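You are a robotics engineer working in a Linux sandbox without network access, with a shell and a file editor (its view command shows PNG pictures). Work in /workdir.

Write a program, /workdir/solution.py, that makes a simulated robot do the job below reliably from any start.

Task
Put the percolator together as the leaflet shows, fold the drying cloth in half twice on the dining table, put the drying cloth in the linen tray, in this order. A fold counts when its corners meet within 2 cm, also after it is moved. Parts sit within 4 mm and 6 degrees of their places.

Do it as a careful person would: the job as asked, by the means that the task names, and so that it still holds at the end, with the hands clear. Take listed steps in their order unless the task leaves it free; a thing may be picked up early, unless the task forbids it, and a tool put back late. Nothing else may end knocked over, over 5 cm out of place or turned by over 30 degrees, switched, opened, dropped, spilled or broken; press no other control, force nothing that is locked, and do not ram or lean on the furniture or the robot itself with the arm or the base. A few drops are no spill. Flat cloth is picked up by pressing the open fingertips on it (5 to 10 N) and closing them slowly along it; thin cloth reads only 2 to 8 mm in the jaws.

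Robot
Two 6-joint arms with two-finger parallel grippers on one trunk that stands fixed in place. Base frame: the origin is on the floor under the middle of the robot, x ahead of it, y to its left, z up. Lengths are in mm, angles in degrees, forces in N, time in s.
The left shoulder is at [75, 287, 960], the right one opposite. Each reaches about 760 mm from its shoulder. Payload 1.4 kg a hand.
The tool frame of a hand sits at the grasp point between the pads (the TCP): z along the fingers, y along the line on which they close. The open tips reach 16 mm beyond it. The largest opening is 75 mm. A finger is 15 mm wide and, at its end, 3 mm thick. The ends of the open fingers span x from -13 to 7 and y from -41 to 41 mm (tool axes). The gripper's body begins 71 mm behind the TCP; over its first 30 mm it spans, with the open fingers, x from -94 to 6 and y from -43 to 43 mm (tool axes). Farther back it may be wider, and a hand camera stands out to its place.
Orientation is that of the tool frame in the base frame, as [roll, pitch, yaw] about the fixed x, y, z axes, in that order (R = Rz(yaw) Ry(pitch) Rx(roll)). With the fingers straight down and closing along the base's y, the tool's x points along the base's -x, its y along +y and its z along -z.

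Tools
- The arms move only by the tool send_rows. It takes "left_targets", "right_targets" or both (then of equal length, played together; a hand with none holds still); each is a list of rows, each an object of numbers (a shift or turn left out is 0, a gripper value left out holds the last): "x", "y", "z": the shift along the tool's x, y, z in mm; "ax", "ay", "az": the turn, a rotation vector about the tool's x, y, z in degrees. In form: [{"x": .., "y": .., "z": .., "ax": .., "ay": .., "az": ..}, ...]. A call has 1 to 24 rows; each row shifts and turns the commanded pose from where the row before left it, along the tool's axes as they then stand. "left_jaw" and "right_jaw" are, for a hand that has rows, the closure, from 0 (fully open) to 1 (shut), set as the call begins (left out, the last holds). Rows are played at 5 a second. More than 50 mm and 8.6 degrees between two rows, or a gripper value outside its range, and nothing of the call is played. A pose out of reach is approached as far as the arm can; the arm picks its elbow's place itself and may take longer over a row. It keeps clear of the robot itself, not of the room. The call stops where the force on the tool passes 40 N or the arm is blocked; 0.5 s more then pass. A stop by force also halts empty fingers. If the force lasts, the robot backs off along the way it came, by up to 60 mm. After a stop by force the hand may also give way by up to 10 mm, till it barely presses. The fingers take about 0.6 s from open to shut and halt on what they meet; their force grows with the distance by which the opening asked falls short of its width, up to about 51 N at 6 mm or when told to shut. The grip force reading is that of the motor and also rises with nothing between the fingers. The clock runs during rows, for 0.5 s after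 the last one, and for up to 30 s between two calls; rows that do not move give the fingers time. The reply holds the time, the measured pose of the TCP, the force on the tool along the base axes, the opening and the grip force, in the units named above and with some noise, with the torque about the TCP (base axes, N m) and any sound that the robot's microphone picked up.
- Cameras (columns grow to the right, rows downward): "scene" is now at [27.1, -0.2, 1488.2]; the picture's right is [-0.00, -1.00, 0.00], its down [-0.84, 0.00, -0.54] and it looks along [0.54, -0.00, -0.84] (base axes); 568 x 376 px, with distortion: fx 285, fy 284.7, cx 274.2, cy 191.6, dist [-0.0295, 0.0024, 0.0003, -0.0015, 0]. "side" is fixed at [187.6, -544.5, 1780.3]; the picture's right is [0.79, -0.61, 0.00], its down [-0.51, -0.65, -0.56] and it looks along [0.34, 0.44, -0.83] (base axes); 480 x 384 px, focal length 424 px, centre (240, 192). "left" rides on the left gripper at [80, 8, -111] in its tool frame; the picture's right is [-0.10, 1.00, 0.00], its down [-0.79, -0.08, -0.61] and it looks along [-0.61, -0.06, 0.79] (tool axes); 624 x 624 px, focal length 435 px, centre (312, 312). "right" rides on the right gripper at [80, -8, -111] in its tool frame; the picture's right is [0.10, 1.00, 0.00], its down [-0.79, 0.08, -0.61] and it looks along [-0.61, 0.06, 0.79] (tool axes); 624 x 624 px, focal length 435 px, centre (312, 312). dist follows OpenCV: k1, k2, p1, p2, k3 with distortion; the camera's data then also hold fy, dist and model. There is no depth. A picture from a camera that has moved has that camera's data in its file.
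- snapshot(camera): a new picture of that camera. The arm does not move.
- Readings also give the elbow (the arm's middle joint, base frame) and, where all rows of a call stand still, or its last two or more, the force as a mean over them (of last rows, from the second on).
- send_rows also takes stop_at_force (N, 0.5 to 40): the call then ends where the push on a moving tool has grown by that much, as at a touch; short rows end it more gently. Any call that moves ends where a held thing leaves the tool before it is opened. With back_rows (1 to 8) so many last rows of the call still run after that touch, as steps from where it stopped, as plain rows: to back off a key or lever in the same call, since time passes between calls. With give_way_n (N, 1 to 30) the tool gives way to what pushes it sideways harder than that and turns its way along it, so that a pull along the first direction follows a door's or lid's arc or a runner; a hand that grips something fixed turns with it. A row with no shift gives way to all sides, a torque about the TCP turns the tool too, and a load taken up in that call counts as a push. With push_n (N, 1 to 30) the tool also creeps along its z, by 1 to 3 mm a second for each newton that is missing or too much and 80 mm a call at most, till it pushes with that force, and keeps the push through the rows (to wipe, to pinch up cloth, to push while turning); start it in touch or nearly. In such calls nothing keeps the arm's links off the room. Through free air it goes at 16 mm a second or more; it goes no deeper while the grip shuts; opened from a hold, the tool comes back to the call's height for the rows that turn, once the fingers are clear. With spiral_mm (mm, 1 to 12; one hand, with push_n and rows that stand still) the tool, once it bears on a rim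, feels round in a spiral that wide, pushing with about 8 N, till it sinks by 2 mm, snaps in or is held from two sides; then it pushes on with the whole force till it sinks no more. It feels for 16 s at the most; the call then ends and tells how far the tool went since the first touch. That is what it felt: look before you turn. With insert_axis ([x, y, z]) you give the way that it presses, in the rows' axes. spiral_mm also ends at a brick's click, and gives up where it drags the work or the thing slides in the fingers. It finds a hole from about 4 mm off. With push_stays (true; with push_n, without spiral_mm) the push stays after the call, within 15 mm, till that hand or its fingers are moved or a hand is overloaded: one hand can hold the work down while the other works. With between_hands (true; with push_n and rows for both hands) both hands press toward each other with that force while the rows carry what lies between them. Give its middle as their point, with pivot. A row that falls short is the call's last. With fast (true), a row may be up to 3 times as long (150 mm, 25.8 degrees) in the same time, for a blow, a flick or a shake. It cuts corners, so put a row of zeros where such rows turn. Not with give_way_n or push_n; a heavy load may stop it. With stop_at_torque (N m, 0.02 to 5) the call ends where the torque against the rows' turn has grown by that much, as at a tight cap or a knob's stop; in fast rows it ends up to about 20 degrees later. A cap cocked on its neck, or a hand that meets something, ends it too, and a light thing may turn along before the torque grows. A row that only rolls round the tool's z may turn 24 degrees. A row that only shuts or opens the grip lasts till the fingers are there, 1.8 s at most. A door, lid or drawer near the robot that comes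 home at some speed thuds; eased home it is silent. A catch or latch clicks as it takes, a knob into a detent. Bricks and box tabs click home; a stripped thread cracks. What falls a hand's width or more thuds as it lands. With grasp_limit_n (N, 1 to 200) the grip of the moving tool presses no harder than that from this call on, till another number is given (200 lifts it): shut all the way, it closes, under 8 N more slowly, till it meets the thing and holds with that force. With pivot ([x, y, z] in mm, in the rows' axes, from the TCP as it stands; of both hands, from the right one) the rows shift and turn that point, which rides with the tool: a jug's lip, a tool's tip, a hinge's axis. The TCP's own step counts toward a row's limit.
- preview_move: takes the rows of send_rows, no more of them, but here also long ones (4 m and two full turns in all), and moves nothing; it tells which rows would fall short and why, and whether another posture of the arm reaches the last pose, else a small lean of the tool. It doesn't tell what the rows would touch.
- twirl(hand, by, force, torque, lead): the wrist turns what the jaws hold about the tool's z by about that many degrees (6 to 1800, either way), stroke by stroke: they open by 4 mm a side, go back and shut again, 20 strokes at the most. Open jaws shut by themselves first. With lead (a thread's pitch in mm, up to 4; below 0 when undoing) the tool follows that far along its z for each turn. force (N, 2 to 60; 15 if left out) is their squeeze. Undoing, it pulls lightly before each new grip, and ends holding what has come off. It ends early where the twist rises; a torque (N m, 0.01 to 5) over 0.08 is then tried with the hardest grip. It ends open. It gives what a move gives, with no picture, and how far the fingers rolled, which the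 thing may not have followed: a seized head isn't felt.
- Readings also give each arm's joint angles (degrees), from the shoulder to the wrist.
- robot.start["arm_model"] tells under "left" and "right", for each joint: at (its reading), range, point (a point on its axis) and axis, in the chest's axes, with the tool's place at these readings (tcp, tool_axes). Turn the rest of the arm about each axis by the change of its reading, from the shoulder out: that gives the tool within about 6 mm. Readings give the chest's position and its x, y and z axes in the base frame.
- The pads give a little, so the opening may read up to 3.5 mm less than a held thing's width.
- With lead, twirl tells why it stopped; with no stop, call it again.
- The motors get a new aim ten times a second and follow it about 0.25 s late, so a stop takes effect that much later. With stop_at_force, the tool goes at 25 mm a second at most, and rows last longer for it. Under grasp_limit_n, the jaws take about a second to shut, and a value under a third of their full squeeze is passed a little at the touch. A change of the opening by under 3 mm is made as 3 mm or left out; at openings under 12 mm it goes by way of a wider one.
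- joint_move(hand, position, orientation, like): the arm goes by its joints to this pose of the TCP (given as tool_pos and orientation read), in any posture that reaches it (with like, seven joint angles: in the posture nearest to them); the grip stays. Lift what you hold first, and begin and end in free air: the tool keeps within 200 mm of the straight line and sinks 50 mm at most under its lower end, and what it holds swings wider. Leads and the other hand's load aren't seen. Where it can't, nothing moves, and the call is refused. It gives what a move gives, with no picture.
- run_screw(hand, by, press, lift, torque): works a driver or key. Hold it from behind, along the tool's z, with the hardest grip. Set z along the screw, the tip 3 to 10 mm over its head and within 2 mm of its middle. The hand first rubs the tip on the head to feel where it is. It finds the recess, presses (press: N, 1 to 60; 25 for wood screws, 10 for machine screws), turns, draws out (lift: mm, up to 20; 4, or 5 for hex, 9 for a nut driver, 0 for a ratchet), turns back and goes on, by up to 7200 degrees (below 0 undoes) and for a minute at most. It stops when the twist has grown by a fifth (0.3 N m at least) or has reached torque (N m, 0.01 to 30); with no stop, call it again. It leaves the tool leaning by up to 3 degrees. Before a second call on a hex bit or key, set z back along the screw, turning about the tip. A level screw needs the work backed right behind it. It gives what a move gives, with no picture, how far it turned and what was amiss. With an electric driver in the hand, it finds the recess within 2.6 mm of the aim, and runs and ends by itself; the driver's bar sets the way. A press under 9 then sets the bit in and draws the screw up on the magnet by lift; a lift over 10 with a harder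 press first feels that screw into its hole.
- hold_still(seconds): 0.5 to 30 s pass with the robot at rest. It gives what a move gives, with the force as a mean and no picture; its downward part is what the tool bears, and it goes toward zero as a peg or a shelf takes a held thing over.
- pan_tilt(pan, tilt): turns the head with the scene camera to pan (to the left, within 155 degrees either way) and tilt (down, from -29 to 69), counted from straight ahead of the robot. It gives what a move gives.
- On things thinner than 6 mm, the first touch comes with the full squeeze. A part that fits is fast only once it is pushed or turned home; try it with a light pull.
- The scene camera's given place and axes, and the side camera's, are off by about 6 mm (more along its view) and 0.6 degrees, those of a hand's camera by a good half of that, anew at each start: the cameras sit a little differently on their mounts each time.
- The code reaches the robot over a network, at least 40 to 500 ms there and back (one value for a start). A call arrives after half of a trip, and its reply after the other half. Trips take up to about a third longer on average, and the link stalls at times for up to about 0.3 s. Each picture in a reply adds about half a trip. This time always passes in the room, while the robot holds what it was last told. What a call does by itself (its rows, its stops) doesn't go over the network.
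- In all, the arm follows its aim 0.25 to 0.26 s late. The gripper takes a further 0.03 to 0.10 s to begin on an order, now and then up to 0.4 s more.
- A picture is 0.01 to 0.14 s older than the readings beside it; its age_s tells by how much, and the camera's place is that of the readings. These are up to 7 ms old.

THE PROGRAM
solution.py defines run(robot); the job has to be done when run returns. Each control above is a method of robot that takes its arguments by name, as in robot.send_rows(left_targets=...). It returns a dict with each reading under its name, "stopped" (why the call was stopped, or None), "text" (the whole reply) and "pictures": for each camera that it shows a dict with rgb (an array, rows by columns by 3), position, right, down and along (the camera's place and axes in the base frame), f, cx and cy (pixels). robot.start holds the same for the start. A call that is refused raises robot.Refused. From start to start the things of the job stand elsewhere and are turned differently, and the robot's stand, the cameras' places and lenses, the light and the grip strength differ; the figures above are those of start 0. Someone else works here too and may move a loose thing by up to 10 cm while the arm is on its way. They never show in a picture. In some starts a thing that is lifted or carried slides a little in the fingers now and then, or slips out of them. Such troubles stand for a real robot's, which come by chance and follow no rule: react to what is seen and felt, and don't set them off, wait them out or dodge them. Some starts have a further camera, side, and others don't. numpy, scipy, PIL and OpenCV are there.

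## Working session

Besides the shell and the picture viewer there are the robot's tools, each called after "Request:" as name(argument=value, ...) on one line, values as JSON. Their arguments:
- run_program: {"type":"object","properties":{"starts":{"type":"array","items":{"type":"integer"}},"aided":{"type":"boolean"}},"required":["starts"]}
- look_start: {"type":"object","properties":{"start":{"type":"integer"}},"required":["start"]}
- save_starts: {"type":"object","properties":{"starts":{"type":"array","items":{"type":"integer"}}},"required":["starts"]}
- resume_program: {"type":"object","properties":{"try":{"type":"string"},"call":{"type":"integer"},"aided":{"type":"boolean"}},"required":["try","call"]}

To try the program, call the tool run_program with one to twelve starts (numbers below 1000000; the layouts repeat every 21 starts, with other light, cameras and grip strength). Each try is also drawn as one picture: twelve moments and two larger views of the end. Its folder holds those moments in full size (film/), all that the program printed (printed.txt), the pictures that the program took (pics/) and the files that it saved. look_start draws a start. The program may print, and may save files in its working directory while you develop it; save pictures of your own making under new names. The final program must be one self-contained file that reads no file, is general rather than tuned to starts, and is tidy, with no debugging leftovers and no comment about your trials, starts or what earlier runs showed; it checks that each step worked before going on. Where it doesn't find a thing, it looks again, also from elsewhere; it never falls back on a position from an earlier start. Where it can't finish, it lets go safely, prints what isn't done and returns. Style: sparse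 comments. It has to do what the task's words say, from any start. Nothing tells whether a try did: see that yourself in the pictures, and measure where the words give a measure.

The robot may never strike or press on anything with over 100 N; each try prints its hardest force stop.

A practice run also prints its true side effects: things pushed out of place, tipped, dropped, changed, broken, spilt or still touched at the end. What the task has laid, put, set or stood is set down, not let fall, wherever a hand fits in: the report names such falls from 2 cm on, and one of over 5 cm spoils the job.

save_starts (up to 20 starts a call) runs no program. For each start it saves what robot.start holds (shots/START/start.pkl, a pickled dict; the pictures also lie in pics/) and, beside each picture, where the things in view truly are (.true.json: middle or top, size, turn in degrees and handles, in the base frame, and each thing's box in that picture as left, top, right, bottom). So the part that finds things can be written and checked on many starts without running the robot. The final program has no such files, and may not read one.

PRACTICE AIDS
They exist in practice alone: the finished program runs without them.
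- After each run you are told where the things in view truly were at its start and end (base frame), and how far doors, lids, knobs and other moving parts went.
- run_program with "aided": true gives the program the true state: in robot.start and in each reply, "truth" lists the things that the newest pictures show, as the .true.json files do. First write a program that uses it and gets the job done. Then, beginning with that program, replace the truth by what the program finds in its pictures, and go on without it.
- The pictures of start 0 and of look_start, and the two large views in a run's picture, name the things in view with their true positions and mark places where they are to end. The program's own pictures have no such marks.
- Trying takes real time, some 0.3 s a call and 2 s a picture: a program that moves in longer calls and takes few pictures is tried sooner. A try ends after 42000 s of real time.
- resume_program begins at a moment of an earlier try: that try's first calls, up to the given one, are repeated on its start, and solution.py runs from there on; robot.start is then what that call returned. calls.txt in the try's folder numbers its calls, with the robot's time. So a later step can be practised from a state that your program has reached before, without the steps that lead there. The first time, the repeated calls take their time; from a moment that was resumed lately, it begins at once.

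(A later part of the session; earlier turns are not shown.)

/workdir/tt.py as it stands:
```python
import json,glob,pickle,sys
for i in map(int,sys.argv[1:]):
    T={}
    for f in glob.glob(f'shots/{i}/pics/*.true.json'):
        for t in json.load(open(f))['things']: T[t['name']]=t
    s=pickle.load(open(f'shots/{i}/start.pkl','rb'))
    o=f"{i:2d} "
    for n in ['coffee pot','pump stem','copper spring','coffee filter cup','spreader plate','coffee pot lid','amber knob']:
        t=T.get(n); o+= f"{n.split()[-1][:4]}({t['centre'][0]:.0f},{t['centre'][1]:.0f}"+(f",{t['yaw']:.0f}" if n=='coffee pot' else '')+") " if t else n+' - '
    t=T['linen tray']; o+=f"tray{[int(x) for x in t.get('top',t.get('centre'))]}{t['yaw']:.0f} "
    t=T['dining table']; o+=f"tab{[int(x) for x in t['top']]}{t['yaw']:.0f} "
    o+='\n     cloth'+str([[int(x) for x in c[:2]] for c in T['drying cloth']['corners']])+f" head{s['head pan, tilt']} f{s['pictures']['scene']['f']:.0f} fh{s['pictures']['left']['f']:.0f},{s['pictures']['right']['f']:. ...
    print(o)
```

```bash
cd /workdir && cat dev/src/b_vision.py dev/src/c_room.py
```

```text
class Shape:
    """A body of revolution: its section (radius, height), the corners that show as rims, the sides as outlines."""

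    GRAIN = 4

    def __init__(self, section, rims, sides):
        self.section, self.rims, self.sides = np.array(section, float), rims, sides
        self.radius, self.height = self.section.max(0)
        solid = np.zeros((int(self.height + 20) * self.GRAIN, int(self.radius + 10) * self.GRAIN), np.uint8)
        cv2.fillPoly(solid, [np.int32((self.section + [0, 10]) * self.GRAIN * 16)], 1, shift=4)
        self.field = np.float32(distance_transform_edt(1 - solid) - distance_transform_edt(solid)) / self.GRAIN

    def distance(self, points):
        r, z = np.hypot(points[..., 0], points[..., 1]), points[..., 2] + 10
        column = np.minimum(r * self.GRAIN + 0.5, self.field.shape[1] - 1).astype(int)
        row = np.clip(z * self.GRAIN + 0.5, 0, len(self.field) - 1).astype(int)
        return self.field[row, column] + np.maximum(np.hypot(r - column / self.GRAIN, z - row / self.GRAIN) - 0.2, 0)

    def edges(self, eye, step):
        """Points and tangents of the edges for a camera at eye."""
        reach, toward = np.hypot(eye[0], eye[1]) + 1e-6, np.arctan2(eye[1], eye[0])
        slopes, found = np.diff(self.section, axis=0), []
        for k in self.rims:
            r, z = self.section[abs(k)]
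            angles = np.linspace(0, 2 * np.pi, max(12, int(2 * np.pi * r / step)), endpoint=False)
            if k < 0:
                lit = [dz * (reach * np.cos(angles - toward) - r) - dr * (eye[2] - z) for dr, dz in slopes[-k - 1:-k + 1]]
                angles = angles[lit[0] * lit[1] < 0]
            found += [(r, z, a, 0, 0, 1) for a in angles]
        for k in self.sides:
            (r, z), (dr, dz) = self.section[k], slopes[k]
            graze, count = (r + dr / dz * (eye[2] - z)) / reach, max(1, int(np.hypot(dr, dz) / step))
            if abs(graze) < 1:
                found += [(r + t * dr, z + t * dz, toward + side * np.arccos(graze), dr, dz, 0)
                          for t in (np.arange(count) + 0.5) / count for side in (-1, 1)]
        r, z, a, dr, dz, da = np.array(found).T
        c, s = np.cos(a), np.sin(a)
        return np.c_[r * c, r * s, z], unit(np.c_[dr * c - da * s, dr * s + da * c, dz])

    def hides(self, points, eye):
        rays, middle, size = unit(eye - points), UP * self.height / 2, np.hypot(self.radius, self.height / 2)
        along = ((middle - points) * rays).sum(1)
        near = (norm(points + along[:, None] * rays - middle) < size) & (along > -size) & (along < norm(eye - points))
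        steps = np.maximum(along[near, None] + np.arange(-size, size, 1.2), 0.9)
        near[near] = (self.distance(points[near, None] + steps[..., None] * rays[near, None]) < -0.3).any(1)
        return near


SHAPES = {
    "pot": Shape([(0, 0), (46.9, 0), (46.9, 114.8), (43.8, 114.8), (43.8, 4), (0, 4)], [1, 2, 3], [1]),
    "stem": Shape([(0, 0), (41.4, 0), (41.4, 3.2), (4.8, 11.5), (4.8, 46.5), (10.9, 46.5), (10.9, 50.4), (4.8, 50.4),
                   (4.8, 126.5), (3.5, 131), (0, 131)], [1, 2, 5, 6, 9], [2, 3, 5, 7, 8]),
    "spring": Shape([(6.2, 0), (8.6, 0), (8.6, 20), (6.2, 20), (6.2, 0)], [1, 2, 3], [1]),
    "cup": Shape([(5.3, 0), (29, 0), (29, 39.9), (25.95, 39.9), (25.95, 3), (8.7, 3), (8.7, 38), (5.3, 38), (5.3, 0)],
                 [1, 2, 3, 6, 7], [1]),
    "plate": Shape([(5.3, 0), (29.5, 0), (29.5, 2.7), (11, 2.7), (11, 14), (5.3, 14), (5.3, 0)], [1, 2, 3, 4, 5], [3]),
    "lid": Shape([(39, 0), (42.2, 0), (42.2, 7), (47.9, 7), (47.9, 9.2), (14.5, 32.4), (14.5, 45.8), (9.8, 45.8),
                  (9.8, 33), (0, 33), (0, 30), (12, 30), (39, 11)], [1, 3, 4, 5, 6, 7], [1, 4, 5]),
    "knob": Shape([(0, 0), (9.2, 0), (9.2, 8.15), (14.1, 8.15), (14.85, 16.9), (12.6, 23.6), (7.2, 30), (0, 30)],
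                  [1, 3, -4, -5, -6], [1, 3, 4, 5]),
}


class Part:
    """One part of the percolator, lying in the room or riding in a hand."""

    def __init__(self, name, belief):
        self.name, self.belief, self.shape = name, belief, SHAPES[name]
        self.holder, self.frame, self.pivot, self.known = None, EYE, 0.0, False
        belief.reset(name, 0, np.ones(5))

    def put(self, place, spread, rise=0.1, tilt=0.03):
        self.holder, self.frame, self.pivot, self.known = None, EYE, 0.0, True
        self.belief.reset(self.name, np.r_[place, 0, 0], [spread, spread, rise, tilt * DEG, tilt * DEG])

    def attach(self, arm):
        (p, R), (tool_p, tool_R) = self.pose(), arm.pose()
        R = R @ rot(UP * heading(-tool_R[:, 1] @ R) * DEG + UP * np.pi / 2)
        self.holder, self.frame, self.pivot = arm, tool_R.T @ R, (tool_p - p) @ R[:, 2]
        place = (p - tool_p) @ R + UP * self.pivot
        self.belief.reset(self.name, [place[0], 0, place[2], 0, 0], [2, 0.7, 1.5, 1.5 * DEG, 3 * DEG])

    def anchor(self):
        p, R = self.holder.pose() if self.holder else (np.zeros(3), EYE)
        return p + R @ self.frame @ self.belief[self.name][:3], R @ self.frame

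    def pose(self):
        p, R = self.anchor()
        R = R @ rot(np.r_[self.belief[self.name][3:], 0])
        return p - self.pivot * R[:, 2], R

    def at(self, height=0.0):
        p, R = self.pose()
        return p + height * R[:, 2]

    def twist(self):
        own = self.belief.place(self.name, twists(*self.anchor())[:, :5])
        return own + self.holder.twist() if self.holder else own

    def edges(self, eye, step):
        return self.shape.edges(eye, step)

    def hides(self, points, eye):
        p, R = self.pose()
        return self.shape.hides((points - p) @ R, (eye - p) @ R)


class Fingers:
    """The fingers as a camera sees them; y counts outward from a finger's inner face."""

    LINES = [
        (1, [(5.37, 2.32, 16), (5.2, 5.01, 1.75), (5.49, 7.26, -12.1), (5.59, 15.14, -31.31), (5.63, 24.36, -53.47)]),
        (1, [(4.52, -0.07, 15.33), (-4.97, -0.1, 15.29)]),
        (1, [(-6.53, -0.09, 14.44), (-13.73, -0.08, 6.82), (-19.43, -0.02, 0.46), (-28.02, 0.44, -9.86),
             (-39.26, 1.16, -22.54), (-49.12, 0.83, -39.35)]),
        (-1, [(5.45, 2.66, 16), (5.35, 5.24, 2.3), (5.51, 7.76, -12.33), (5.57, 14.37, -28.24), (5.57, 22.08, -46.59)]),
        (-1, [(4.47, 0.28, 15.17), (-5.03, 0.26, 15.15)]),
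        (-1, [(-6.02, 0.2, 14.03), (-13.03, 0.23, 6.59), (-18.71, 0.31, 0.54), (-26.8, 0.77, -9.66)]),
    ]
    DEPTHS = [-70, -57, -45, -31, -22, -12, 0, 14, 16]
    THICKNESS = [26, 26, 21, 15, 11.5, 7.5, 5.3, 2.9, 2.6]
    FAR_SIDE = [-94, -94, -62, -45, -39, -30, -19.5, -6.5, -5]

    def __init__(self, arm):
        self.arm, self.name = arm, "fingers"
        self.pose, self.twist = arm.pose, arm.twist

    def edges(self, eye, step):
        points, tangents = [], []
        for side, line in self.LINES:
            line = (np.array(line) + [0, self.arm.width / 2, 0]) * [1, side * self.arm.mirror, 1]
            for a, b in zip(line, line[1:]):
                count = int(norm(b - a) / 1.5)
                points += [a + (b - a) * (k + 0.5) / count for k in range(count)]
                tangents += [b - a] * count
        return np.array(points), unit(np.array(tangents))

    def hides(self, points, eye):
        p, R = self.pose()
        points, eye = (points - p) @ R, (eye - p) @ R
        z = np.arange(17.0, -63, -1.5)
        share = (z - eye[2]) / np.maximum(points[:, 2:] - eye[2], 1e-3)
        x, y = (eye[k] + share * (points[:, k:k + 1] - eye[k]) for k in (0, 1))
        y = np.abs(y) - self.arm.width / 2
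        inside = ((y > -0.4) & (y < np.interp(z, self.DEPTHS, self.THICKNESS) + 1.5) & (x < 6.5)
                  & (x > np.interp(z, self.DEPTHS, self.FAR_SIDE) - 1.5) & (share < 1))
        return inside.any(1) | (x[:, -1] < 9)


class View:
    """One picture, with its camera's pose as it is believed to be."""

    def __init__(self, picture, name, belief, arm=None):
        self.name, self.belief, self.arm = name, belief, arm
        self.f, self.centre = picture["f"], np.array([picture["cx"], picture["cy"]]) - 0.5
        self.given, self.rgb = picture_pose(picture), np.asarray(picture["rgb"], np.uint8)
        if "dist" in picture:
            lens = np.array([[self.f, 0, self.centre[0]], [0, picture.get("fy", self.f), self.centre[1]], [0, 0, 1]])
            ideal = np.array([[self.f, 0, self.centre[0]], [0, self.f, self.centre[1]], [0, 0, 1]])
            maps = cv2.initUndistortRectifyMap(lens, np.array(picture["dist"], float), EYE, ideal,
                                               self.rgb.shape[1::-1], cv2.CV_32FC1)
            self.rgb = cv2.remap(self.rgb, *maps, cv2.INTER_CUBIC, borderMode=cv2.BORDER_REPLICATE)
        self.size = np.array(self.rgb.shape[1::-1])
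        self.image = cv2.GaussianBlur(np.sqrt(self.rgb.astype(np.float32) + 8) * 16, (0, 0), 0.7)
        self.maps = {}
        if arm:
            arm.R = self.given[1] @ arm.mount[1].T
            arm.p = self.given[0] - arm.R @ arm.mount[0]
            belief.reset(arm.side + " play", 0, arm.PLAY)
        elif name not in belief.index:
            belief.reset(name, 0, [5, 5, 8] + [0.6 * DEG] * 3)

    def pose(self):
        if self.arm:
            (p, R), error = self.arm.pose(), self.belief[self.name + " mount"]
            return p + R @ (self.arm.mount[0] + error[:3]), R @ rot(error[3:]) @ self.arm.mount[1]
        (p, R), error = self.given, self.belief[self.name]
        return p + R @ error[:3], R @ rot(error[3:])

    def twist(self):
        if self.arm:
            own = twists(self.pose()[0], self.arm.pose()[1])
            return self.arm.twist() + self.belief.place(self.name + " mount", own)
        return self.belief.place(self.name, twists(*self.pose()))

    def project(self, points):
        p, R = self.pose()
        seen = (points - p) @ R
        return seen[..., :2] / np.maximum(seen[..., 2:], 1) * self.f + self.centre

    def cast(self, pixels, height=TABLE):
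        """Where the rays through these pixels meet a level plane."""
        p, R = self.pose()
        rays = (np.asarray(pixels) - self.centre) / self.f @ R[:, :2].T + R[:, 2]
        return p + rays * (height - p[2]) / np.minimum(rays[..., 2:], -1e-3)

    def shows(self, pixels, margin=5):
        return ((pixels > margin) & (pixels < self.size - 1 - margin)).all(-1)

    def motion(self, points):
        """How the pixels of these points move per unit of twist: n x 2 x 6."""
        p, R = self.pose()
        seen = (points - p) @ R
        depth = np.maximum(seen[:, 2], 1)[:, None, None]
        shift = (R.T[:2] - seen[:, :2, None] / depth * R[:, 2]) * self.f / depth
        return np.concatenate([shift, np.cross(points[:, None], shift)], -1)

    def directions(self, blur):
        """Edge strength by doubled angle, as two channels."""
        if blur not in self.maps:
            smooth = cv2.GaussianBlur(self.image, (0, 0), min(0.6 * blur, 1.3))
            gx, gy = cv2.Sobel(smooth, -1, 1, 0) / 8, cv2.Sobel(smooth, -1, 0, 1) / 8
            xx, xy, yy = (gx * gx).mean(2), (gx * gy).mean(2), (gy * gy).mean(2)
            field = np.dstack([xx - yy, 2 * xy]) / (xx + yy + 9)[..., None]
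            self.maps[blur] = cv2.GaussianBlur(field, (0, 0), 0.6 * blur) if blur > 1.5 else field
        return self.maps[blur]

    def nearest_edges(self, pixels, normals, reach):
        """Offsets along the normals to the best edge within reach, and the edges' strength from 0 to 1."""
        steps = np.arange(-reach - 1.5, reach + 1.6, 0.5)
        line = pixels[:, None] + steps[:, None] * normals[:, None]
        sideways = normals[:, None, ::-1] * [-1.2, 1.2]
        profile = sum(sample(self.image, line + k * sideways, cv2.INTER_CUBIC) for k in (-1, 0, 1)) / 3
        slope = np.sqrt(np.square(profile[:, 2:] - profile[:, :-2]).mean(2))
        middle = slope[:, 1:-1]
        merit = ((middle > slope[:, :-2]) & (middle >= slope[:, 2:])) * middle / (middle + 8)
        best, rows = (merit * np.exp(-0.5 * (steps[2:-2] / (0.6 * reach)) ** 2)).argmax(1), np.arange(len(pixels))
        a, b, c = (slope[rows, best + k] for k in range(3))
        offsets = steps[best + 2] + np.clip(0.25 * (a - c) / np.minimum(a - 2 * b + c, -1e-6), -0.5, 0.5)
        return offsets, (merit[rows, best] > 0) * np.clip((b - 2) / 8, 0, 1)


def sample(image, pixels, how=cv2.INTER_LINEAR):
    return cv2.remap(image, pixels.astype(np.float32), None, how, borderMode=cv2.BORDER_REPLICATE)


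class Outline:
    """The edges of one body that a view should show."""

    def __init__(self, view, body, covers):
        self.view, self.body = view, body
        (p, R), eye = body.pose(), view.pose()[0]
        points, tangents = body.edges((eye - p) @ R, max(norm(eye - p) - 40, 60) * 3.2 / view.f)
        world = points @ R.T + p
        seen = view.shows(view.project(world)) & ((world - eye) @ view.pose()[1][:, 2] > 25)
        for cover in covers:
            seen[seen] = ~cover.hides(world[seen], eye)
        self.points, self.tangents = points[seen], tangents[seen]

    def projected(self):
        p, R = self.body.pose()
        world = self.points @ R.T + p
        pixels = self.view.project(world)
        along = unit(self.view.project(world + 0.1 * self.tangents @ R.T) - pixels)
        return pixels, along[:, ::-1] * [-1, 1], self.view.motion(world), self.body.twist() - self.view.twist()

    def lock(self, belief):
        """Search all poses that the belief allows, from coarse to fine, and move its mean to the best."""
        pixels, normals, motion, twist = self.projected()
        pick = slice(None, None, 1 + len(pixels) // 130)
        pixels, normals, motion = pixels[pick], normals[pick], motion[pick].reshape(-1, 6)
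        values, vectors = np.linalg.eigh(belief.cov)
        root = vectors * np.sqrt(np.maximum(values, 0))
        u, s, vt = np.linalg.svd(motion @ twist @ root, full_matrices=False)
        modes, spread = (u * s)[:, :6].T.reshape(6, -1, 2), s[:6] / np.sqrt(len(pixels))
        doubled = np.c_[normals[:, 0] ** 2 - normals[:, 1] ** 2, 2 * normals.prod(1)]
        blurs = [b for b in (24, 12, 6, 3, 1.5) if np.prod(1 + 2 * np.floor(3.5 * spread / b + 0.3)) < 15000] or [24]
        best, spans = np.zeros((1, 6)), np.floor(3.5 * spread / blurs[-1] + 0.3)
        for blur in [b for b in (24, 12, 6, 3, 1.5) if b <= blurs[-1]]:
            grid = itertools.product(*(np.arange(-n, n + 1) * blur / (s + 1e-9) for n, s in zip(spans, spread)))
            tries = (best[:, None] + np.array(list(grid))).reshape(-1, 6)[:32000]
            field = sample(self.view.directions(blur), pixels + np.tensordot(tries, modes, 1))
            merit = np.einsum("tnk,nk->t", field, doubled) / len(pixels) * np.exp(-0.015 * np.square(tries).sum(1))
            best, spans = tries[np.argsort(-merit)[:20]], 1.0 * (spread > blur / 6)
        belief.mean = belief.mean + root @ vt[:6].T @ best[0]

    def measure(self, reach):
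        """Rows and misses for the filter, and the share of the edges that lie where they should."""
        pixels, normals, motion, twist = self.projected()
        offsets, strength = self.view.nearest_edges(pixels, normals, reach)
        weights = strength / np.sqrt(1 + (offsets / (0.25 * reach)) ** 2)
        weights *= np.sqrt(min(1, 30 / (np.square(weights).sum() + 1e-9))) / 0.35
        rows = np.einsum("nk,nkt->nt", normals, motion) * weights[:, None] @ twist
        return rows, offsets * weights, np.mean(np.minimum(1, 3 * strength) * (np.abs(offsets) < 0.9))


def refine(belief, prior, outlines, reaches):
    for reach in reaches:
        rows, misses, shares = zip(*(outline.measure(reach) for outline in outlines))
        belief.update(prior, np.vstack(rows), np.hstack(misses))
    return shares


def track(view, bodies, covers):
    """Fit these bodies to the picture and learn from it. Gives each body's match: None where it is out of sight."""
    belief, matches, found = view.belief, {}, []
    first = belief.save()
    for body in bodies:
        prior, outline = belief.save(), Outline(view, body, covers)
        matches[body.name] = None
        if len(outline.points) >= 16:
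            outline.lock(belief)
            outline = Outline(view, body, covers)
        if len(outline.points) >= 16:
            matches[body.name] = refine(belief, prior, [outline], (4, 3, 2, 2))[0]
        if (matches[body.name] or 0) > MATCH:
            found.append(outline)
        else:
            belief.restore(prior)
    if len(found) > 1:
        refine(belief, first, found, (2, 2))
    return matches


MATCH = 0.5


def box_distance(points, middle, half, yaw=0.0):
    beyond = np.abs((points - middle) @ rot(UP * yaw * DEG)) - half
    return norm(np.maximum(beyond, 0)) + np.minimum(beyond.max(-1), 0)


def polyline(corners, step):
    corners = np.array(corners, float)
    return np.vstack([np.linspace(a, b, int(norm(b - a) / step) + 2) for a, b in zip(corners, corners[1:])])


SPOUT = polyline([(-52, 0, 39), (-68, 0, 62), (-72, 0, 94), (-86, 0, 108)], 9)
HANDLE = polyline([(51, 0, 100), (74, 0, 100), (82, 0, 90), (80, 0, 47), (72, 0, 36), (52, 0, 29)], 9)


def hand_balls(arm, width):
    """Balls (x, y, z, radius) that outline a hand in its tool frame."""
    balls = []
    for z, side in itertools.product((16, 9, 1, -8, -18, -30, -44, -57, -69), (-1, 1)):
        thick, far = (np.interp(z, Fingers.DEPTHS, v) for v in (Fingers.THICKNESS, Fingers.FAR_SIDE))
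        balls += [(x, side * (width / 2 + y), z, 0) for x, y in
                  ((5.4, 0), (5.4, thick), (far, 0), (far, thick), (far / 3, thick), (far / 1.5, thick))]
    balls += [(x, y, -76, 10) for x in (-86, -65, -44, -23, -2) for y in (-36, -12, 12, 36)]
    balls += [(x, y, -102, 16) for x in (-80, -44, -8) for y in (-30, 30)]
    balls += [(-44, 0, -125, 36), (-44, 0, -165, 36), (5, 0, -130, 13), (30, 0, -130, 13), (55, 0, -130, 13)]
    return np.array(balls + [(89, -9 * arm.mirror, -123, 21)])


class Room:
    """What stands about, for keeping the arms clear of it."""

    def __init__(self, belief):
        self.parts = {name: Part(name, belief) for name in SHAPES}
        self.arms = {}
        self.pot_yaw, self.leaflet, self.tray, self.wall = 0.0, None, None, 2000.0

    def standing(self):
        return [part for part in self.parts.values() if part.known and not part.holder]

    def distance(self, points, skip=()):
        """From these points to the nearest thing other than the table."""
        gaps = [box_distance(points, [0, 0, 600], [162, 470, 268]), self.wall - points[..., 0]]
        for part in self.standing():
            if part not in skip:
                p, R = part.pose()
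                gaps.append(part.shape.distance((points - p) @ R))
        if self.parts["pot"].known:
            x, y, z = np.moveaxis((points - self.parts["pot"].at()) @ rot(UP * self.pot_yaw * DEG), -1, 0)
            handle = np.hypot(np.maximum(np.abs(x - 66) - 16, 0), np.maximum(np.abs(z - 65) - 36, 0))
            spout = np.hypot(np.maximum(np.abs(x + 69) - 17, 0), np.maximum(np.abs(z - 73) - 35, 0))
            gaps += [np.hypot(handle, y) - 7, np.hypot(spout, y) - 9]
        if self.leaflet:
            foot, yaw, width = self.leaflet
            x, y, z = np.moveaxis((points - foot) @ rot(UP * yaw * DEG), -1, 0)
            board = np.maximum(np.maximum(0.52 * z - 0.85 * x, -x), z - 262)
            gaps.append(np.hypot(np.maximum(board, 0), np.maximum(np.abs(y) - width / 2, 0)) - 5)
        if self.tray and "tray" not in skip:
            middle, yaw, size = self.tray
            gaps.append(box_distance(points, middle, np.r_[size / 2, 30], yaw))
        return np.min(gaps, 0)

    def balls(self, arm, q, width=None, load=True):
        """Centres and radii of the balls that outline an arm and its load, for a batch of joint angles."""
        p, R, axes, joints = arm.true_chain(q)
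        balls = hand_balls(arm, arm.width if width is None else width)
        if load and arm.load:
            (tool_p, tool_R), (load_p, load_R) = arm.pose(), arm.load.pose()
            skin = np.array([r * level(yaw) + z * UP for r, z in arm.load.shape.section if z == 0 or r > 20
                             for yaw in range(0, 360, 45)])
            balls = np.vstack([balls, np.c_[(skin @ load_R.T + load_p - tool_p) @ tool_R, np.zeros(len(skin))]])
        links = np.concatenate([joints[..., 3:5, :], joints[..., 4:5, :] - 25 * axes[..., 4:5, :] * arm.mirror,
                                (joints[..., 2:3, :] + 2 * joints[..., 3:4, :]) / 3], -2)
        centres = np.concatenate([balls[:, :3] @ R.swapaxes(-1, -2) + p[..., None, :], links], -2)
        return centres, np.r_[balls[:, 3], 45, 38, 38, 42]

    def clearance(self, arm, q, width=None, skip=(), load=True, table=0.0):
        """Least gap between an arm and all else; the fingers' gap to the table counts as greater by `table`."""
        centres, radii = self.balls(arm, q, width, load)
        gaps = np.minimum(self.distance(centres, skip), centres[..., 2] - TABLE + table * (radii == 0)) - radii
        gaps = np.minimum(gaps, norm((centres - arm.base)[..., :2]) - radii - 32 + np.maximum(centres[..., 2] - 1050, 0))
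        other = self.arms["left" if arm.side == "right" else "right"]
        theirs, their_radii = self.balls(other, other.q)
        big, their_big = radii > 15, their_radii > 15
        apart = norm(centres[..., big, None, :] - theirs[their_big]) - radii[big, None] - their_radii[their_big]
        return np.minimum(gaps.min(-1), apart.min((-1, -2)) - 45)

    def route(self, arm, goal, margin=20.0):
        """Joint angles from here to the goal, by way of raised poses where the direct way is not clear."""
        ends, stops = np.array([arm.q, goal]), []
        for q in ends:
            p, R = arm.true_chain(q)[:2]
            inward = unit((arm.base - p) * [1, 1, 0])
            shifts = [up * UP + back * inward for up in (30, 70, 120, 180, 250) for back in (0, 50, 120)]
            stops.append([q] + list(arm.solve(p + np.array(shifts), R, lever=25)[0]))
        allowed = np.minimum(self.clearance(arm, ends) - 0.5, margin)
        tips, known = arm.true_chain(ends)[0], {}

        def leg(a, b):
            if (a, b) not in known:
                first, last = stops[a[0]][a[1]], stops[b[0]][b[1]]
                qs = np.linspace(first, last, int(np.abs(last - first).max() / 0.03) + 2)
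                away = norm(arm.true_chain(qs)[0][:, None] - tips)
                wanted = np.minimum((allowed + 0.25 * np.maximum(away - 25, 0)).min(1), margin)
                known[a, b] = (self.clearance(arm, qs) - wanted).min(), qs
            return known[a, b]

        places = [arm.true_chain(np.array(qs))[0] for qs in stops]
        ways = sorted(itertools.product(range(len(stops[0])), repeat=2), key=lambda w: norm(
            np.diff([tips[0], places[0][w[0]], places[1][w[1]], tips[1]], axis=0)).sum())
        best = -np.inf, None
        for i, j in ways:
            legs, worst = [((0, 0), (0, i)), ((1, j), (1, 0)), ((0, i), (1, j))], np.inf
            for a, b in legs:
                worst = min(worst, leg(a, b)[0]) if worst > best[0] else worst
            if worst > best[0]:
                best = worst, np.vstack([leg(*legs[k])[1] for k in (0, 2, 1)])
            if worst >= 0:
                break
        LOG("route", i, j, round(best[0], 1), allowed)  #D
        if best[0] < -0.8 * margin:
            raise Trouble(f"no clear way for the {arm.side} arm")
        return best[1]
```

```bash
cd /workdir && cat dev/src/f_assemble.py dev/x_aid.py dev/x_cl.py dev/x4.py dev/x1.py; cat lg.sh dev/rv.sh dev/hc.py dev/ortho.py dev/build.py
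```

```text
# Per part: height of the fingertips on it, its width there, and the heights above the table of its foot
# where it meets what takes it and where it is seated.
STEPS = {
    "stem": (106.0, 9.6, 114.6, 3.0),
    "spring": (6.0, 17.2, 134.0, 53.4),
    "cup": (27.0, 58.0, 134.0, 73.4),
    "plate": (5.5, 22.0, 134.0, 113.3),
    "lid": (35.0, 29.0, 114.6, 107.6),
    "knob": (10.5, 29.7, 153.4, 145.3),
}
PITCHES = np.arange(0.0, 60.0, 5.0)
SWINGS = np.arange(-100.0, 101.0, 10.0)


def grip_place(name, foot, R):
    return foot + STEPS[name][0] * UP - 15 * R[..., 2]


class Assembler(Driver):
    def stances(self, name, foot, lifts, width, wanted, skip):
        """For every pitch: the cost, yaw and gap of the best stance to hold a part on a plumb line over foot."""
        arm = self.right
        yaws = heading(foot - arm.base) + SWINGS
        R = facing(yaws, PITCHES[:, None])
        q, miss = arm.solve(grip_place(name, foot + np.reshape(lifts, (-1, 1, 1, 1)) * UP, R), R)
        gap = self.room.clearance(arm, q, width, skip, load=False, table=20).min(0)
        cramped = np.maximum(6 - np.minimum(q - arm.limits[0], arm.limits[1] - q).min((0, -1)) / DEG, 0)
        cost = (30 * np.square(np.maximum(1 - gap / wanted, 0)) + 100 * (gap < 0) + 200 * (miss.max(0) > 0.5)
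                + 0.5 * cramped + 0.05 * np.abs(SWINGS))
        best, rows = cost.argmin(1), np.arange(len(PITCHES))
        return cost[rows, best], yaws[best], gap[rows, best]

    def pick_stances(self, name, foot):
        return self.stances(name, foot, (0, 15, 40), min(STEPS[name][1] + 26, 75), 12, [self.parts[name]])

    def fit_stances(self, name):
        _, width, entry, seat = STEPS[name]
        return self.stances(name, self.parts["pot"].at(), (seat + 10 * (name == "spring"), entry, max(entry, 134) + 22),
                            width + 5, 6, [part for part in self.parts.values() if part.name != "pot"])

    def pick(self, name, yaw, pitch):
        arm, part, R = self.right, self.parts[name], facing(yaw, pitch)
        width = STEPS[name][1]
        self.jaws(arm, min(width + 26, 75))
        self.travel(arm, grip_place(name, part.at() + 42 * UP, R), R)
        self.look(arm)
        self.glide(arm, grip_place(name, part.at() + 14 * UP, R), R, 15)
        self.look(arm)
        self.glide(arm, grip_place(name, part.at(), R), R, 10)
        self.settle(arm, grip_place(name, part.at(), R), R)
        self.look(arm, name)
        LOG("miss", (arm.pose()[0] - grip_place(name, part.at(), R)) @ rot(UP * yaw * DEG))  #D
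        self.jaws(arm, 0, rest=8, grasp_limit_n=25)
        LOG("width", arm.width, self.reply["right_grip_force"])  #D
        part.attach(arm)
        arm.load = part
        LOG("in hand", self.belief[name][:3], self.belief[name][3:] / DEG, part.pivot)  #D
        self.nudge(arm, 30 * UP)
        self.look(arm, name)
        LOG("in hand", self.belief[name][:3], self.belief[name][3:] / DEG)  #D

    def goal(self, name, height):
        """Where on the axis of what takes this part its foot would be at this height over the table."""
        taker = self.parts["pot" if name in ("stem", "lid") else "lid" if name == "knob" else "stem"]
        p, R = taker.pose()
        return p + R[:, 2] * (TABLE + height - p[2]), R[:, 2]

    def steer(self, part, height, step=20.0, **options):
        """Bring the held part onto that axis."""
        (foot, R), (goal, axis), tool = part.pose(), self.goal(part.name, height), self.right.pose()[0]
        turn = np.cross(R[:, 2], axis)
        turn *= norm(turn) > 0.7 * DEG
        return self.nudge(self.right, goal + rot(turn) @ (tool - foot) - tool, turn, step, **options)

    def offset(self, part):
        foot = part.at()
        return (foot - self.goal(part.name, foot[2] - TABLE)[0])[:2], foot[2] - TABLE

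    def check(self, name):
        part = self.parts[name]
        self.belief.loosen(name, [0.15, 0.1, 0.15, 0.2 * DEG, 0.3 * DEG])
        names = {"stem": ("pot",), "lid": ("pot", "plate"), "knob": ("pot", "lid")}.get(name, ("pot", "stem"))
        matches = self.look(self.right, name, *names)
        LOG("   off", *self.offset(part), "tilt", part.pose()[1][:2, 2] / DEG, "F", self.right.force, "hand", self.belief[name][:3], self.belief[name][3:] / DEG, "rod", (self.parts["stem"].at(131) - self.parts["pot"].at()))  #D
        return matches

    def fit(self, name, yaw, pitch):
        arm, part, R = self.right, self.parts[name], facing(yaw, pitch)
        _, width, entry, seat = STEPS[name]
        top = max(entry, 134) + 24
        self.travel(arm, grip_place(name, self.parts["pot"].at(top), R), R)
        self.check(name)
        self.steer(part, top - 4)
        self.check(name)
        for k in range(10):
            self.steer(part, entry + 3)
            self.check(name)
            if norm(self.offset(part)[0]) < 0.4 and self.offset(part)[1] < entry + 4.5:
                break
        for k in range(4):
            self.nudge(arm, -3 * UP, step=2)
            self.check(name)
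        if self.offset(part)[1] > entry - 3:
            self.jaws(arm, 0, rest=5, push_n=6, spiral_mm=3, insert_axis=list(map(float, -UP @ arm.pose()[1])))
            LOG(self.reply["text"][-400:])
            self.check(name)
        for k in range(12):
            height = self.offset(part)[1]
            if height < seat + 0.7 or arm.force[2] > 7:
                break
            self.nudge(arm, -min(height - seat + 1, 15) * UP - np.r_[self.offset(part)[0], 0] * (name in ("stem", "lid")), step=5, stop_at_force=8)
            self.check(name)
        self.jaws(arm, width + 6, rest=5)
        arm.load = None
        part.put(self.goal(name, seat)[0] if name != "stem" else np.r_[part.at()[:2], TABLE + seat], 1.0, 1.0, 1.0 if name != "stem" else 0.2)
        self.nudge(arm, (top - seat) * UP)
        self.look(arm, "pot", name)
        LOG("seated", part.at() - self.parts["pot"].at(), part.pose()[1][:2, 2] / DEG)

NAMES={'coffee pot':'pot','pump stem':'stem','copper spring':'spring','coffee filter cup':'cup','spreader plate':'plate','coffee pot lid':'lid','amber knob':'knob'}
def truth(robot,cams=('scene',)):
    T={}
    for c in cams: T.update({NAMES.get(t['name'],t['name']):t for t in robot.snapshot(camera=c)['truth']})
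    return T
def aided(j,robot):
    T={NAMES.get(t['name'],t['name']):t for t in robot.start['truth']}
    for n,p in j.parts.items():
        if n in T: p.put(np.r_[T[n]['centre'][:2],750],1.5)
    j.room.pot_yaw=T['pot']['yaw']; t=T['dining table']['top']; j.room.wall=t[0]+300
    j.room.leaflet=(np.array([t[0]+95,t[1],750]),0,500)
    return T
def cl(robot,tag=''):
    T=truth(robot); c=T.get('drying cloth',{}); C=np.array(c.get('own_corners',np.zeros((4,3))),float); LOG('CLOTH',tag,C.astype(int).tolist(),c.get('lies_open'),c.get('top_z'))
    if 'side' in START[0]['pictures']: robot.snapshot(camera='side')
    return C
def both(j,goals,step=25,**kw):
    paths={a:between(a.aim,a.reading_for(g[0]-16*g[1][:,2],g[1]),step) for a,g in goals.items()}; n=max(map(len,paths.values()))
    return j.play({a:[(a.aim[0]+(paths[a][-1][0]-a.aim[0])*k/n,rot(rotvec(paths[a][-1][1]@a.aim[1].T)*k/n)@a.aim[1]) for k in range(1,n+1)] for a in goals},**kw)
def tip(a): p,R=a.pose(); return p+16*R[:,2]
def pinch(j,a,at,R,w=30,F=7,G=30):
    j.jaws(a,w); j.travel(a,at+30*UP-16*R[:,2],R)
    j.glide(a,at+8*UP-16*R[:,2],R,10); j.settle(a,at+8*UP-16*R[:,2],R)
    ax=list(map(float,-UP@a.pose()[1]))
    j.play({a:[]},10,push_n=F,insert_axis=ax,push_stays=True); j.view(a.side)
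    pass
    j.jaws(a,0,rest=8,push_n=F,insert_axis=ax,grasp_limit_n=G); j.view(a.side)
    LOG('shut',a.side,'w',w,'F',F,tip(a)-at,'WIDTH',a.width,a.force); a.aim=a.p,a.R
def park(j):
    j.travel(j.left,np.array([250,430,1000.]),facing(30,5)); j.travel(j.right,np.array([250,-400,1000.]),facing(0,10))
def prep(robot):
    START[0]=robot.start; j=Assembler(robot); T=aided(j,robot); L,Rr=j.left,j.right
    for a in(L,Rr): j.calibrate(a,(75,40))
    j.travel(Rr,np.array([300,-300,1000.]),facing(0,10)); j.look(Rr)
    j.travel(Rr,np.array([250,-400,1000.]),facing(0,10)); j.look(Rr)
    j.travel(L,np.array([330,-20,950.]),facing(-60,15)); j.look(L)
    j.travel(L,np.array([340,0,900.]),facing(-70,25)); j.look(L)
    park(j); return j,T
import pickle,types
def keep(j,robot,name):
    pickle.dump((START[0],j.belief.mean,j.belief.cov,j.belief.index,j.room.leaflet,j.room.wall,j.room.pot_yaw,{n:p.known for n,p in j.parts.items()}),open(name+'.pkl','wb'))
    r=robot.hold_still(seconds=0.5); LOG('KEEP',name,r['time']); print('KEEP',name,r['time'])
START=[None]
def again(robot,path):
    s,m,c,i,leaf,wall,py,kn=pickle.load(open(path,'rb')); START[0]=s
    j=Assembler(types.SimpleNamespace(start=s)); j.robot=robot; j.belief.mean,j.belief.cov,j.belief.index=m,c,i; j.room.leaflet,j.room.wall,j.room.pot_yaw=leaf,wall,py
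    for n in kn: j.parts[n].known=kn[n]
    j.busy=[]; j.take(robot.hold_still(seconds=0.5))
    for a in j.arms.values(): a.aim=a.p,a.R
    return j
def fold1(j,robot,C):
    L,Rr=j.left,j.right
    C=C[np.argsort(C[:,0])]; near=C[:2][np.argsort(C[:2,1])]; far=C[2:][np.argsort(C[2:,1])]
    mid=(near+far)/2; ey=unit(mid[1]-mid[0]); ex=np.cross(ey,UP); yaw=heading(ex)
    R={L:facing(yaw-90,0),Rr:facing(yaw+90,-10)}; at={L:mid[1]-65*ey,Rr:mid[0]+65*ey}
    for a in(L,Rr): pinch(j,a,at[a],R[a],50)
    at={a:np.r_[tip(a)[:2],751] for a in at}
    for dx,dz in((0,70),(0,150),(70,150),(50,115),(10,75),(-30,35),(-62,8)):
        both(j,{a:(at[a]+dx*ex+dz*UP,R[a]) for a in at})
    j.play({L:[],Rr:[]},5,left_jaw=.7,right_jaw=.7)
    j.play({a:between(a.aim,(a.aim[0]+60*UP,a.aim[1]),20) for a in at}); park(j); return cl(robot,'fold 1')
def unpinch(j,a,w):
    ax=list(map(float,-UP@a.pose()[1]))
    j.jaws(a,w,rest=6,push_n=4,insert_axis=ax); j.nudge(a,35*UP)
def sweep(j,a,edge,inward,R0,depth,gap,layers,F=7,G=50,pics=True):
    """edge-push: inner finger fixed"""
    def pose(w):
        h=1.2*layers; roll=min(np.arctan2(h,w+3),12*DEG); R=rot(np.cross(inward,UP)*roll)@R0
        return np.r_[edge[:2],750]+inward*(depth-w/2*np.cos(roll))+UP*(w/2+1.5)*np.sin(roll)-16*R[:,2],R
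    w=depth+gap; j.jaws(a,w); p,R=pose(w); j.travel(a,p+35*UP,R); j.glide(a,p+10*UP,R,10); j.settle(a,p+10*UP,R)
    ax=lambda: list(map(float,-UP@a.pose()[1]))
    j.play({a:[]},10,push_n=F,insert_axis=ax(),push_stays=True); j.view(a.side); LOG('  pressed',a.pose()[0]-p,a.force)
    ws=list(np.linspace(w,14,int((w-14)/7)+2)[1:])+[0]
    for k,w in enumerate(ws):
        p,R=pose(max(w,2*layers)); now=a.pose(); a.aim=a.p,a.R; d=p-now[0]; d[2]=0
        j.play({a:between(a.aim,(a.p+d,R@now[1].T@a.R),4)},1 if w else 5,push_n=F,insert_axis=ax(),push_stays=True,grasp_limit_n=G,**{a.side+'_jaw':float(1-w/75)})
        LOG('  step',w,a.width,a.pose()[0]-p,a.force,j.reply['time'])
        if pics and (k%2==1 or w==0): j.view(a.side)
    a.aim=a.p,a.R
import json
def nextpar():
    q=json.load(open('/workdir/dev/queue.json')); json.dump(q[1:] or q,open('/workdir/dev/queue.json','w')); LOG('PAR',str(q[0])); return q[0]
def spread(C): return round(max(norm(a-b) for a in C for b in C))
def fold1(j,robot,C,w=50,inset=65,pull=3,roll=30):
    L,Rr=j.left,j.right
    C=C[np.argsort(C[:,0])]; near=C[:2][np.argsort(C[:2,1])]; far=C[2:][np.argsort(C[2:,1])]
    mid=(near+far)/2; ey=unit(mid[1]-mid[0]); ex=np.cross(ey,UP); yaw=heading(ex)
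    R={L:facing(yaw-90,0),Rr:facing(yaw+90,-10)}; at={L:mid[1]-inset*ey,Rr:mid[0]+inset*ey}
    for a in(L,Rr): pinch(j,a,at[a],R[a],w)
    at={a:np.r_[tip(a)[:2],751]+pull*ey*-a.mirror for a in at}; x0=490-mid[:,0].mean()
    for dx,dz,r in((0,70,0),(0,140,roll/2),(x0,140,roll),(x0-70,105,roll),(x0-170,8,roll)):
        both(j,{a:(at[a]+dx*ex+dz*UP,rot(-ey*r*DEG)@R[a]) for a in at}); cl(robot,(dx,dz)); LOG(tip(L),tip(Rr),L.force,Rr.force)
    j.play({L:[],Rr:[]},5,left_jaw=.75,right_jaw=.75)
    j.play({a:between(a.aim,(a.aim[0]+50*UP-30*ex,a.aim[1]),20) for a in at}); park(j); return cl(robot,'fold 1')
def lay2(j,robot,R,ex,ey,tag='fold 2'):
    L=j.left; m=np.r_[tip(L)[:2],751]; y0=-60-m[1]
    for dy,dz,roll in((0,100,0),(0,200,20),(y0,200,35),(y0+110,150,35),(y0+190,70,35),(y0+260,10,35)):
        Rk=rot(-ex*roll*DEG)@R; both(j,{L:(m+dy*ey+dz*UP,Rk)})
        if dz in(200,150) and roll==35: C=cl(robot,('HANG',dz,L.width,*tip(L).round()))
    j.jaws(L,22,rest=5); j.nudge(L,40*UP+30*ey); park(j); C=cl(robot,tag); LOG('RESULT',spread(C),(C-C.mean(0))[:,:2].round().astype(int).tolist()); return C
def rub(j,robot,a,at,R,moves,F=7,w=0):
    j.jaws(a,w); j.travel(a,at+30*UP-16*R[:,2],R); j.glide(a,at+10*UP-16*R[:,2],R,10)
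    ax=lambda: list(map(float,-UP@a.pose()[1]))
    j.play({a:[]},10,push_n=F,insert_axis=ax(),push_stays=True); C0=cl(robot,('pressed',*tip(a).round(1)))
    for d in moves:
        t=tip(a); j.nudge(a,d,step=5,push_n=F,insert_axis=ax(),push_stays=True); C=np.array(truth(robot)['drying cloth']['own_corners'])
        LOG('RUB',F,(tip(a)-t).round(),(C-C0)[:,:2].astype(int).tolist(),a.force); C0=C; j.view(a.side)
    j.nudge(a,40*UP)
def run(robot):
    j=again(robot,'/workdir/runs/020_start2/strip.pkl'); L,Rr=j.left,j.right; P=nextpar()
    C=cl(robot); r,l=C[:2].mean(0),C[2:].mean(0); ey=unit(l-r); ex=np.cross(ey,UP); yaw=heading(ex)
    R=facing(yaw,0)
    sweep(j,Rr,r-25*ex,ey,R,P['depth'],10,P['lay'],F=P['F']); cl(robot,'pinched'); j.nudge(Rr,60*UP+20*ey); cl(robot,'lifted')
    C=cl(robot); rub(j,robot,L,C[2:].mean(0)-25*ex-30*ey,R,[20*ey,-30*ey,-30*ey],P['F'])
def run(robot):
    j=Assembler(robot); aided(j,robot)
    j.travel(j.left,np.array([250,430,1000.]),facing(30,5))
    j.calibrate(j.right,(75,24,48))
    for p,yaw in(([230,-380,1000],0),([300,-240,1000],-15)):
        j.travel(j.right,np.array(p,float),facing(yaw,10)); j.look(j.right)
    for n in STEPS:
        LOG('=====',n)
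        a=j.pick_stances(n,j.parts[n].at()); b=j.fit_stances(n); k=(a[0]+b[0]+.25*PITCHES).argmin()
        LOG(PITCHES[k],a[1][k],b[1][k],a[2][k],b[2][k])
        j.pick(n,a[1][k],PITCHES[k]); j.fit(n,b[1][k],PITCHES[k])
        LOG('truth',{k:(np.array(v['centre']),v.get('tilt')) for k,v in truth(robot,('right',)).items() if k in('pot',n)})
#!/bin/bash
for d in $(ls -d /workdir/runs/* | tail -${1:-1}); do echo $d; grep -v "^   t \|^route" $d/log.txt | grep "${2:-.}" | cut -c1-220; done
#!/bin/bash
# rv.sh nside nhand hand [x y half]: last side crops + last hand pictures
cd /workdir; d=$(ls -d runs/* | tail -1); r=${d:5:3}
python3 dev/cv.py $r side ${4:-380} ${5:-40} ${6:-230} 5 300 -$1: ; cp pics/m.png pics/a.png
python3 dev/mont.py 5 300 $(ls $d/pics/*${3:-left}.png | tail -$2); python3 -c "
import cv2,numpy as np; cv2.imwrite('pics/m.png',np.vstack([cv2.imread('pics/m.png'),cv2.imread('pics/a.png')]))"
import cv2,sys; sys.path.insert(0,'/workdir/dev')
from mont import mont
fs=sys.argv[2:]; mont([cv2.imread(f)[130:410,170:470] for f in fs],'/workdir/pics/m.png',int(sys.argv[1]),None,[f.split('/')[-1][:-4] for f in fs])
import cv2,sys,glob,json,numpy as np; sys.path.insert(0,'/workdir/dev')
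from mont import mont
def ortho(f,x0,x1,y0,y1,k=2,z=755):
    d=json.load(open(f[:-3]+'json')); X,Y=np.meshgrid(np.arange(x1,x0,-1/k),np.arange(y1,y0,-1/k),indexing='ij')
    P=(np.dstack([X,Y,X*0+z])-d['position'])@np.array([d['right'],d['down'],d['along']]).T
    K=np.array([[d['f'],0,d['cx']-.5],[0,d.get('fy',d['f']),d['cy']-.5],[0,0,1]])
    u=cv2.projectPoints(P.reshape(-1,3),np.zeros(3),np.zeros(3),K,np.array(d.get('dist',[0]*5),float))[0].reshape(X.shape+(2,)).astype(np.float32)
    im=cv2.remap(cv2.imread(f),u,None,cv2.INTER_CUBIC)
    for x in range(-1000,1000,50):
        if x0<x<x1: cv2.line(im,(0,int((x1-x)*k)),(12,int((x1-x)*k)),(0,0,255)); cv2.putText(im,str(x),(14,int((x1-x)*k)+4),0,.4,(0,0,255))
        if y0<x<y1: cv2.line(im,(int((y1-x)*k),im.shape[0]-12),(int((y1-x)*k),im.shape[0]),(0,0,255)); cv2.putText(im,str(x),(int((y1-x)*k)-10,im.shape[0]-14),0,.4,(0,0,255))
    return im
if __name__=='__main__':
    fs=sys.argv[7:]; mont([ortho(f,*map(int,sys.argv[1:5]),float(sys.argv[5])) for f in fs],'/workdir/pics/m.png',int(sys.argv[6]),None,[f.split('/')[-1][:-4] for f in fs])
import glob,sys,re
fs=sorted(glob.glob('/workdir/dev/src/[a-y]_*.py')); final='final' in sys.argv
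s=''.join(open(f).read() for f in fs)+''.join(open(f).read() for f in sys.argv[1:] if f!='final')
if final: s=''.join(l for l in s.splitlines(True) if not l.rstrip().endswith('#D'))
compile(s,'solution.py','exec'); open('/workdir/solution.py','w').write(s); print(len(s.splitlines()),'lines')
```

View /workdir/start0/pics/000_scene.png

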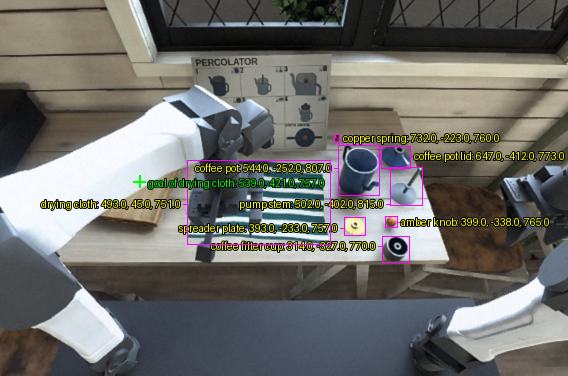

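```bash
cd /workdir && ./lg.sh 12 "PAR\|RESULT\|shut\|HANG\|fold" | head -80; python3 tt.py 0 1 2 3 | cut -c1-260
```

```text
/workdir/runs/016_start2
shut left w 66 F 8 [ 1.1  -0.43  1.06] WIDTH 9.9 [-1.1  2.   8.8]
CLOTH fold 2 [[424, -1, 751], [431, 16, 766], [444, 36, 751], [421, 37, 751]] 0.25 782.0
/workdir/runs/017_start2
shut left w 50 F 7 [0.35 0.68 0.5 ] WIDTH 2.1 [-1.1  1.1  7.6]
shut left w 38 F 7 [-1.24  0.3   0.43] WIDTH 2.1 [-0.5  1.9  7.4]
shut left w 62 F 7 [-0.81  1.1   0.54] WIDTH 2.4 [1.  1.4 7.4]
shut left w 74 F 7 [-0.59 -2.08  0.59] WIDTH 2.4 [0.2 0.5 8.7]
shut left w 50 F 7 [ 0.05 -3.86  0.68] WIDTH 6.3 [ 1.2 -0.1  8.2]
shut left w 50 F 7 [-0.2  -4.42  0.61] WIDTH 5.1 [0.5 0.6 7.9]
shut left w 50 F 7 [ 0.18 -2.34  0.44] WIDTH 4.8 [-0.5  1.3  7.9]
shut left w 50 F 7 [ 1.25 -5.99  0.68] WIDTH 10.5 [0.  2.9 7.3]
shut left w 38 F 7 [  2.55 -10.37   1.11] WIDTH 2.1 [0.4 0.2 7.3]
shut left w 62 F 7 [-1.4  -1.85  1.06] WIDTH 3.0 [-0.5  0.6  7.9]
shut left w 74 F 7 [-1.24 -3.09  0.77] WIDTH 5.4 [-1.5  2.   8.1]
/workdir/runs/018_start2
/workdir/runs/019_start2
PAR {'w': 50}
shut left w 50 F 7 [1.38 1.41 0.75] WIDTH 2.1 [-1.3  0.6  7.8]
shut right w 50 F 7 [1.03 1.21 1.57] WIDTH 2.1 [-0.8  1.5  7.7]
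CLOTH fold 1 [[440, -170, 751], [443, -159, 753], [451, 233, 751], [419, 199, 751]] 0.53 767.0
/workdir/runs/020_start2
PAR {'w': 62, 'inset': 50}
shut left w 62 F 7 [1.33 2.08 0.96] WIDTH 2.1 [-1.1  0.1  7.9]
shut right w 62 F 7 [-0.09 -0.57  1.5 ] WIDTH 2.1 [-2.1  0.4  7.8]
CLOTH fold 1 [[440, -168, 751], [438, -162, 753], [448, 238, 753], [447, 235, 751]] 0.52 768.0
/workdir/runs/021_start2
PAR {'w': 62, 'd': 55, 'off': 0}
shut left w 62 F 8 [ 0.69 -6.57  2.26] WIDTH 3.0 [ 1.1 -0.1  8.8]
CLOTH HANG 200 3.0 398.0 -58.0 952.0 [[455, -65, 779], [467, -69, 809], [448, -63, 768], [432, -74, 751]] 0.08 979.0
CLOTH HANG 150 3.0 399.0 51.0 899.0 [[454, -20, 751], [460, 4, 759], [450, -25, 751], [425, -52, 751]] 0.15 925.0
CLOTH fold 2 [[455, 21, 752], [465, 46, 752], [450, 15, 751], [423, -4, 751]] 0.27 801.0
RESULT 65 [[7, 2], [17, 26], [2, -4], [-25, -24]]
/workdir/runs/022_start2
PAR {'w': 74, 'd': 55, 'off': 0}
shut left w 74 F 8 [ 2.96 -7.08  2.35] WIDTH 3.0 [-1.3  0.6  8.5]
CLOTH HANG 200 3.0 399.0 -57.0 953.0 [[463, -59, 787], [469, -67, 804], [442, -63, 765], [432, -75, 751]] 0.08 976.0
CLOTH HANG 150 3.0 402.0 52.0 900.0 [[459, -20, 751], [460, -6, 757], [447, -36, 751], [431, -57, 751]] 0.15 924.0
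CLOTH fold 2 [[451, 23, 751], [455, 36, 752], [436, 16, 751], [415, 2, 751]] 0.25 785.0
RESULT 53 [[12, 4], [16, 17], [-3, -3], [-24, -17]]
/workdir/runs/023_start2
PAR {'w': 62, 'd': 35, 'off': 0}
shut left w 62 F 8 [ 2.11 -4.75  1.76] WIDTH 3.0 [-0.5  0.8  8.2]
CLOTH HANG 200 2.7 419.0 -59.0 952.0 [[400, -136, 751], [476, -104, 799], [514, -24, 806], [470, 130, 751]] 0.21 966.0
CLOTH HANG 150 2.7 420.0 51.0 901.0 [[398, -137, 751], [462, -41, 763], [500, 24, 752], [474, 126, 751]] 0.24 914.0
CLOTH fold 2 [[320, -71, 751], [478, 42, 774], [532, 70, 751], [471, 170, 751]] 0.36 789.0
RESULT 284 [[-130, -124], [28, -11], [82, 17], [21, 117]]
/workdir/runs/024_start2
PAR {'w': 74, 'd': 80, 'off': 0}
shut left w 74 F 8 [0.18 1.23 0.79] WIDTH 3.0 [-0.2  1.6  8.4]
CLOTH HANG 200 3.0 371.0 -57.0 951.0 [[407, -74, 757], [402, -71, 783], [445, -38, 772], [437, -53, 768]] 0.08 972.0
CLOTH HANG 150 3.0 373.0 51.0 899.0 [[408, -35, 751], [403, -14, 756], [455, -3, 751], [433, -22, 751]] 0.14 920.0
CLOTH fold 2 [[404, 3, 753], [402, 24, 756], [453, 30, 751], [431, 14, 751]] 0.3 777.0
RESULT 56 [[-18, -15], [-20, 6], [30, 12], [8, -4]]
/workdir/runs/025_start2
PAR {'pitch': 35, 'd': 28, 'depth': 36, 'h': 0.8}
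CLOTH fold 2 [[513, 70, 751], [437, 230, 785], [449, 225, 753], [449, 221, 751]] 0.31 799.0
RESULT 180 [[51, -116], [-25, 44], [-13, 38], [-13, 34]]
/workdir/runs/026_start2
PAR {'depth': 38, 'lay': 2, 'F': 7}
/workdir/runs/027_start2
PAR {'depth': 52, 'lay': 3, 'F': 12}
 0 pot(544,-252,20) stem(502,-402) spri(732,-223) cup(314,-327) plat(393,-233) lid(647,-412) knob(399,-338) tray[539, 421, 757]-98 tab[571, 30, 750]-90 
     cloth[[359, 247], [339, -155], [619, -165], [641, 237]] head[-0.2, 57.0] f285 fh435,435 [ 2.7100e+01 -2.0000e-01  1.4882e+03] []
 1 pot(507,-254,1) stem(470,-411) spri(635,-153) cup(356,-335) plat(315,-232) lid(706,-316) knob(565,-398) tray[465, 404, 757]-74 tab[571, 30, 750]-90 
     cloth[[309, 239], [295, -163], [576, -169], [591, 233]] head[-1.5, 59.1] f277 fh435,435 [  24.6   -1.9 1485.6] []
 2 pot(456,-267,-1) stem(338,-400) spri(645,-360) cup(234,-426) plat(266,-219) lid(470,-401) knob(236,-337) tray[417, 411, 757]-99 tab[471, 30, 750]-90 
     cloth[[517, 237], [235, 239], [226, -164], [508, -166]] head[-1.1, 61.0] f288 fh435,435 [ 2.2300e+01 -1.3000e+00  1.4832e+03] ['leaflet']
 3 pot(438,-211,-1) stem(419,-343) spri(367,-132) cup(307,-347) plat(263,-163) lid(620,-271) knob(297,-271) tray[541, 474, 757]-89 tab[521, 80, 750]-90 
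     cloth[[567, 287], [285, 289], [276, -114], [558, -116]] head[-1.7, 63.2] f239 fh435,435 [  19.5   -1.9 1480.7] []
```

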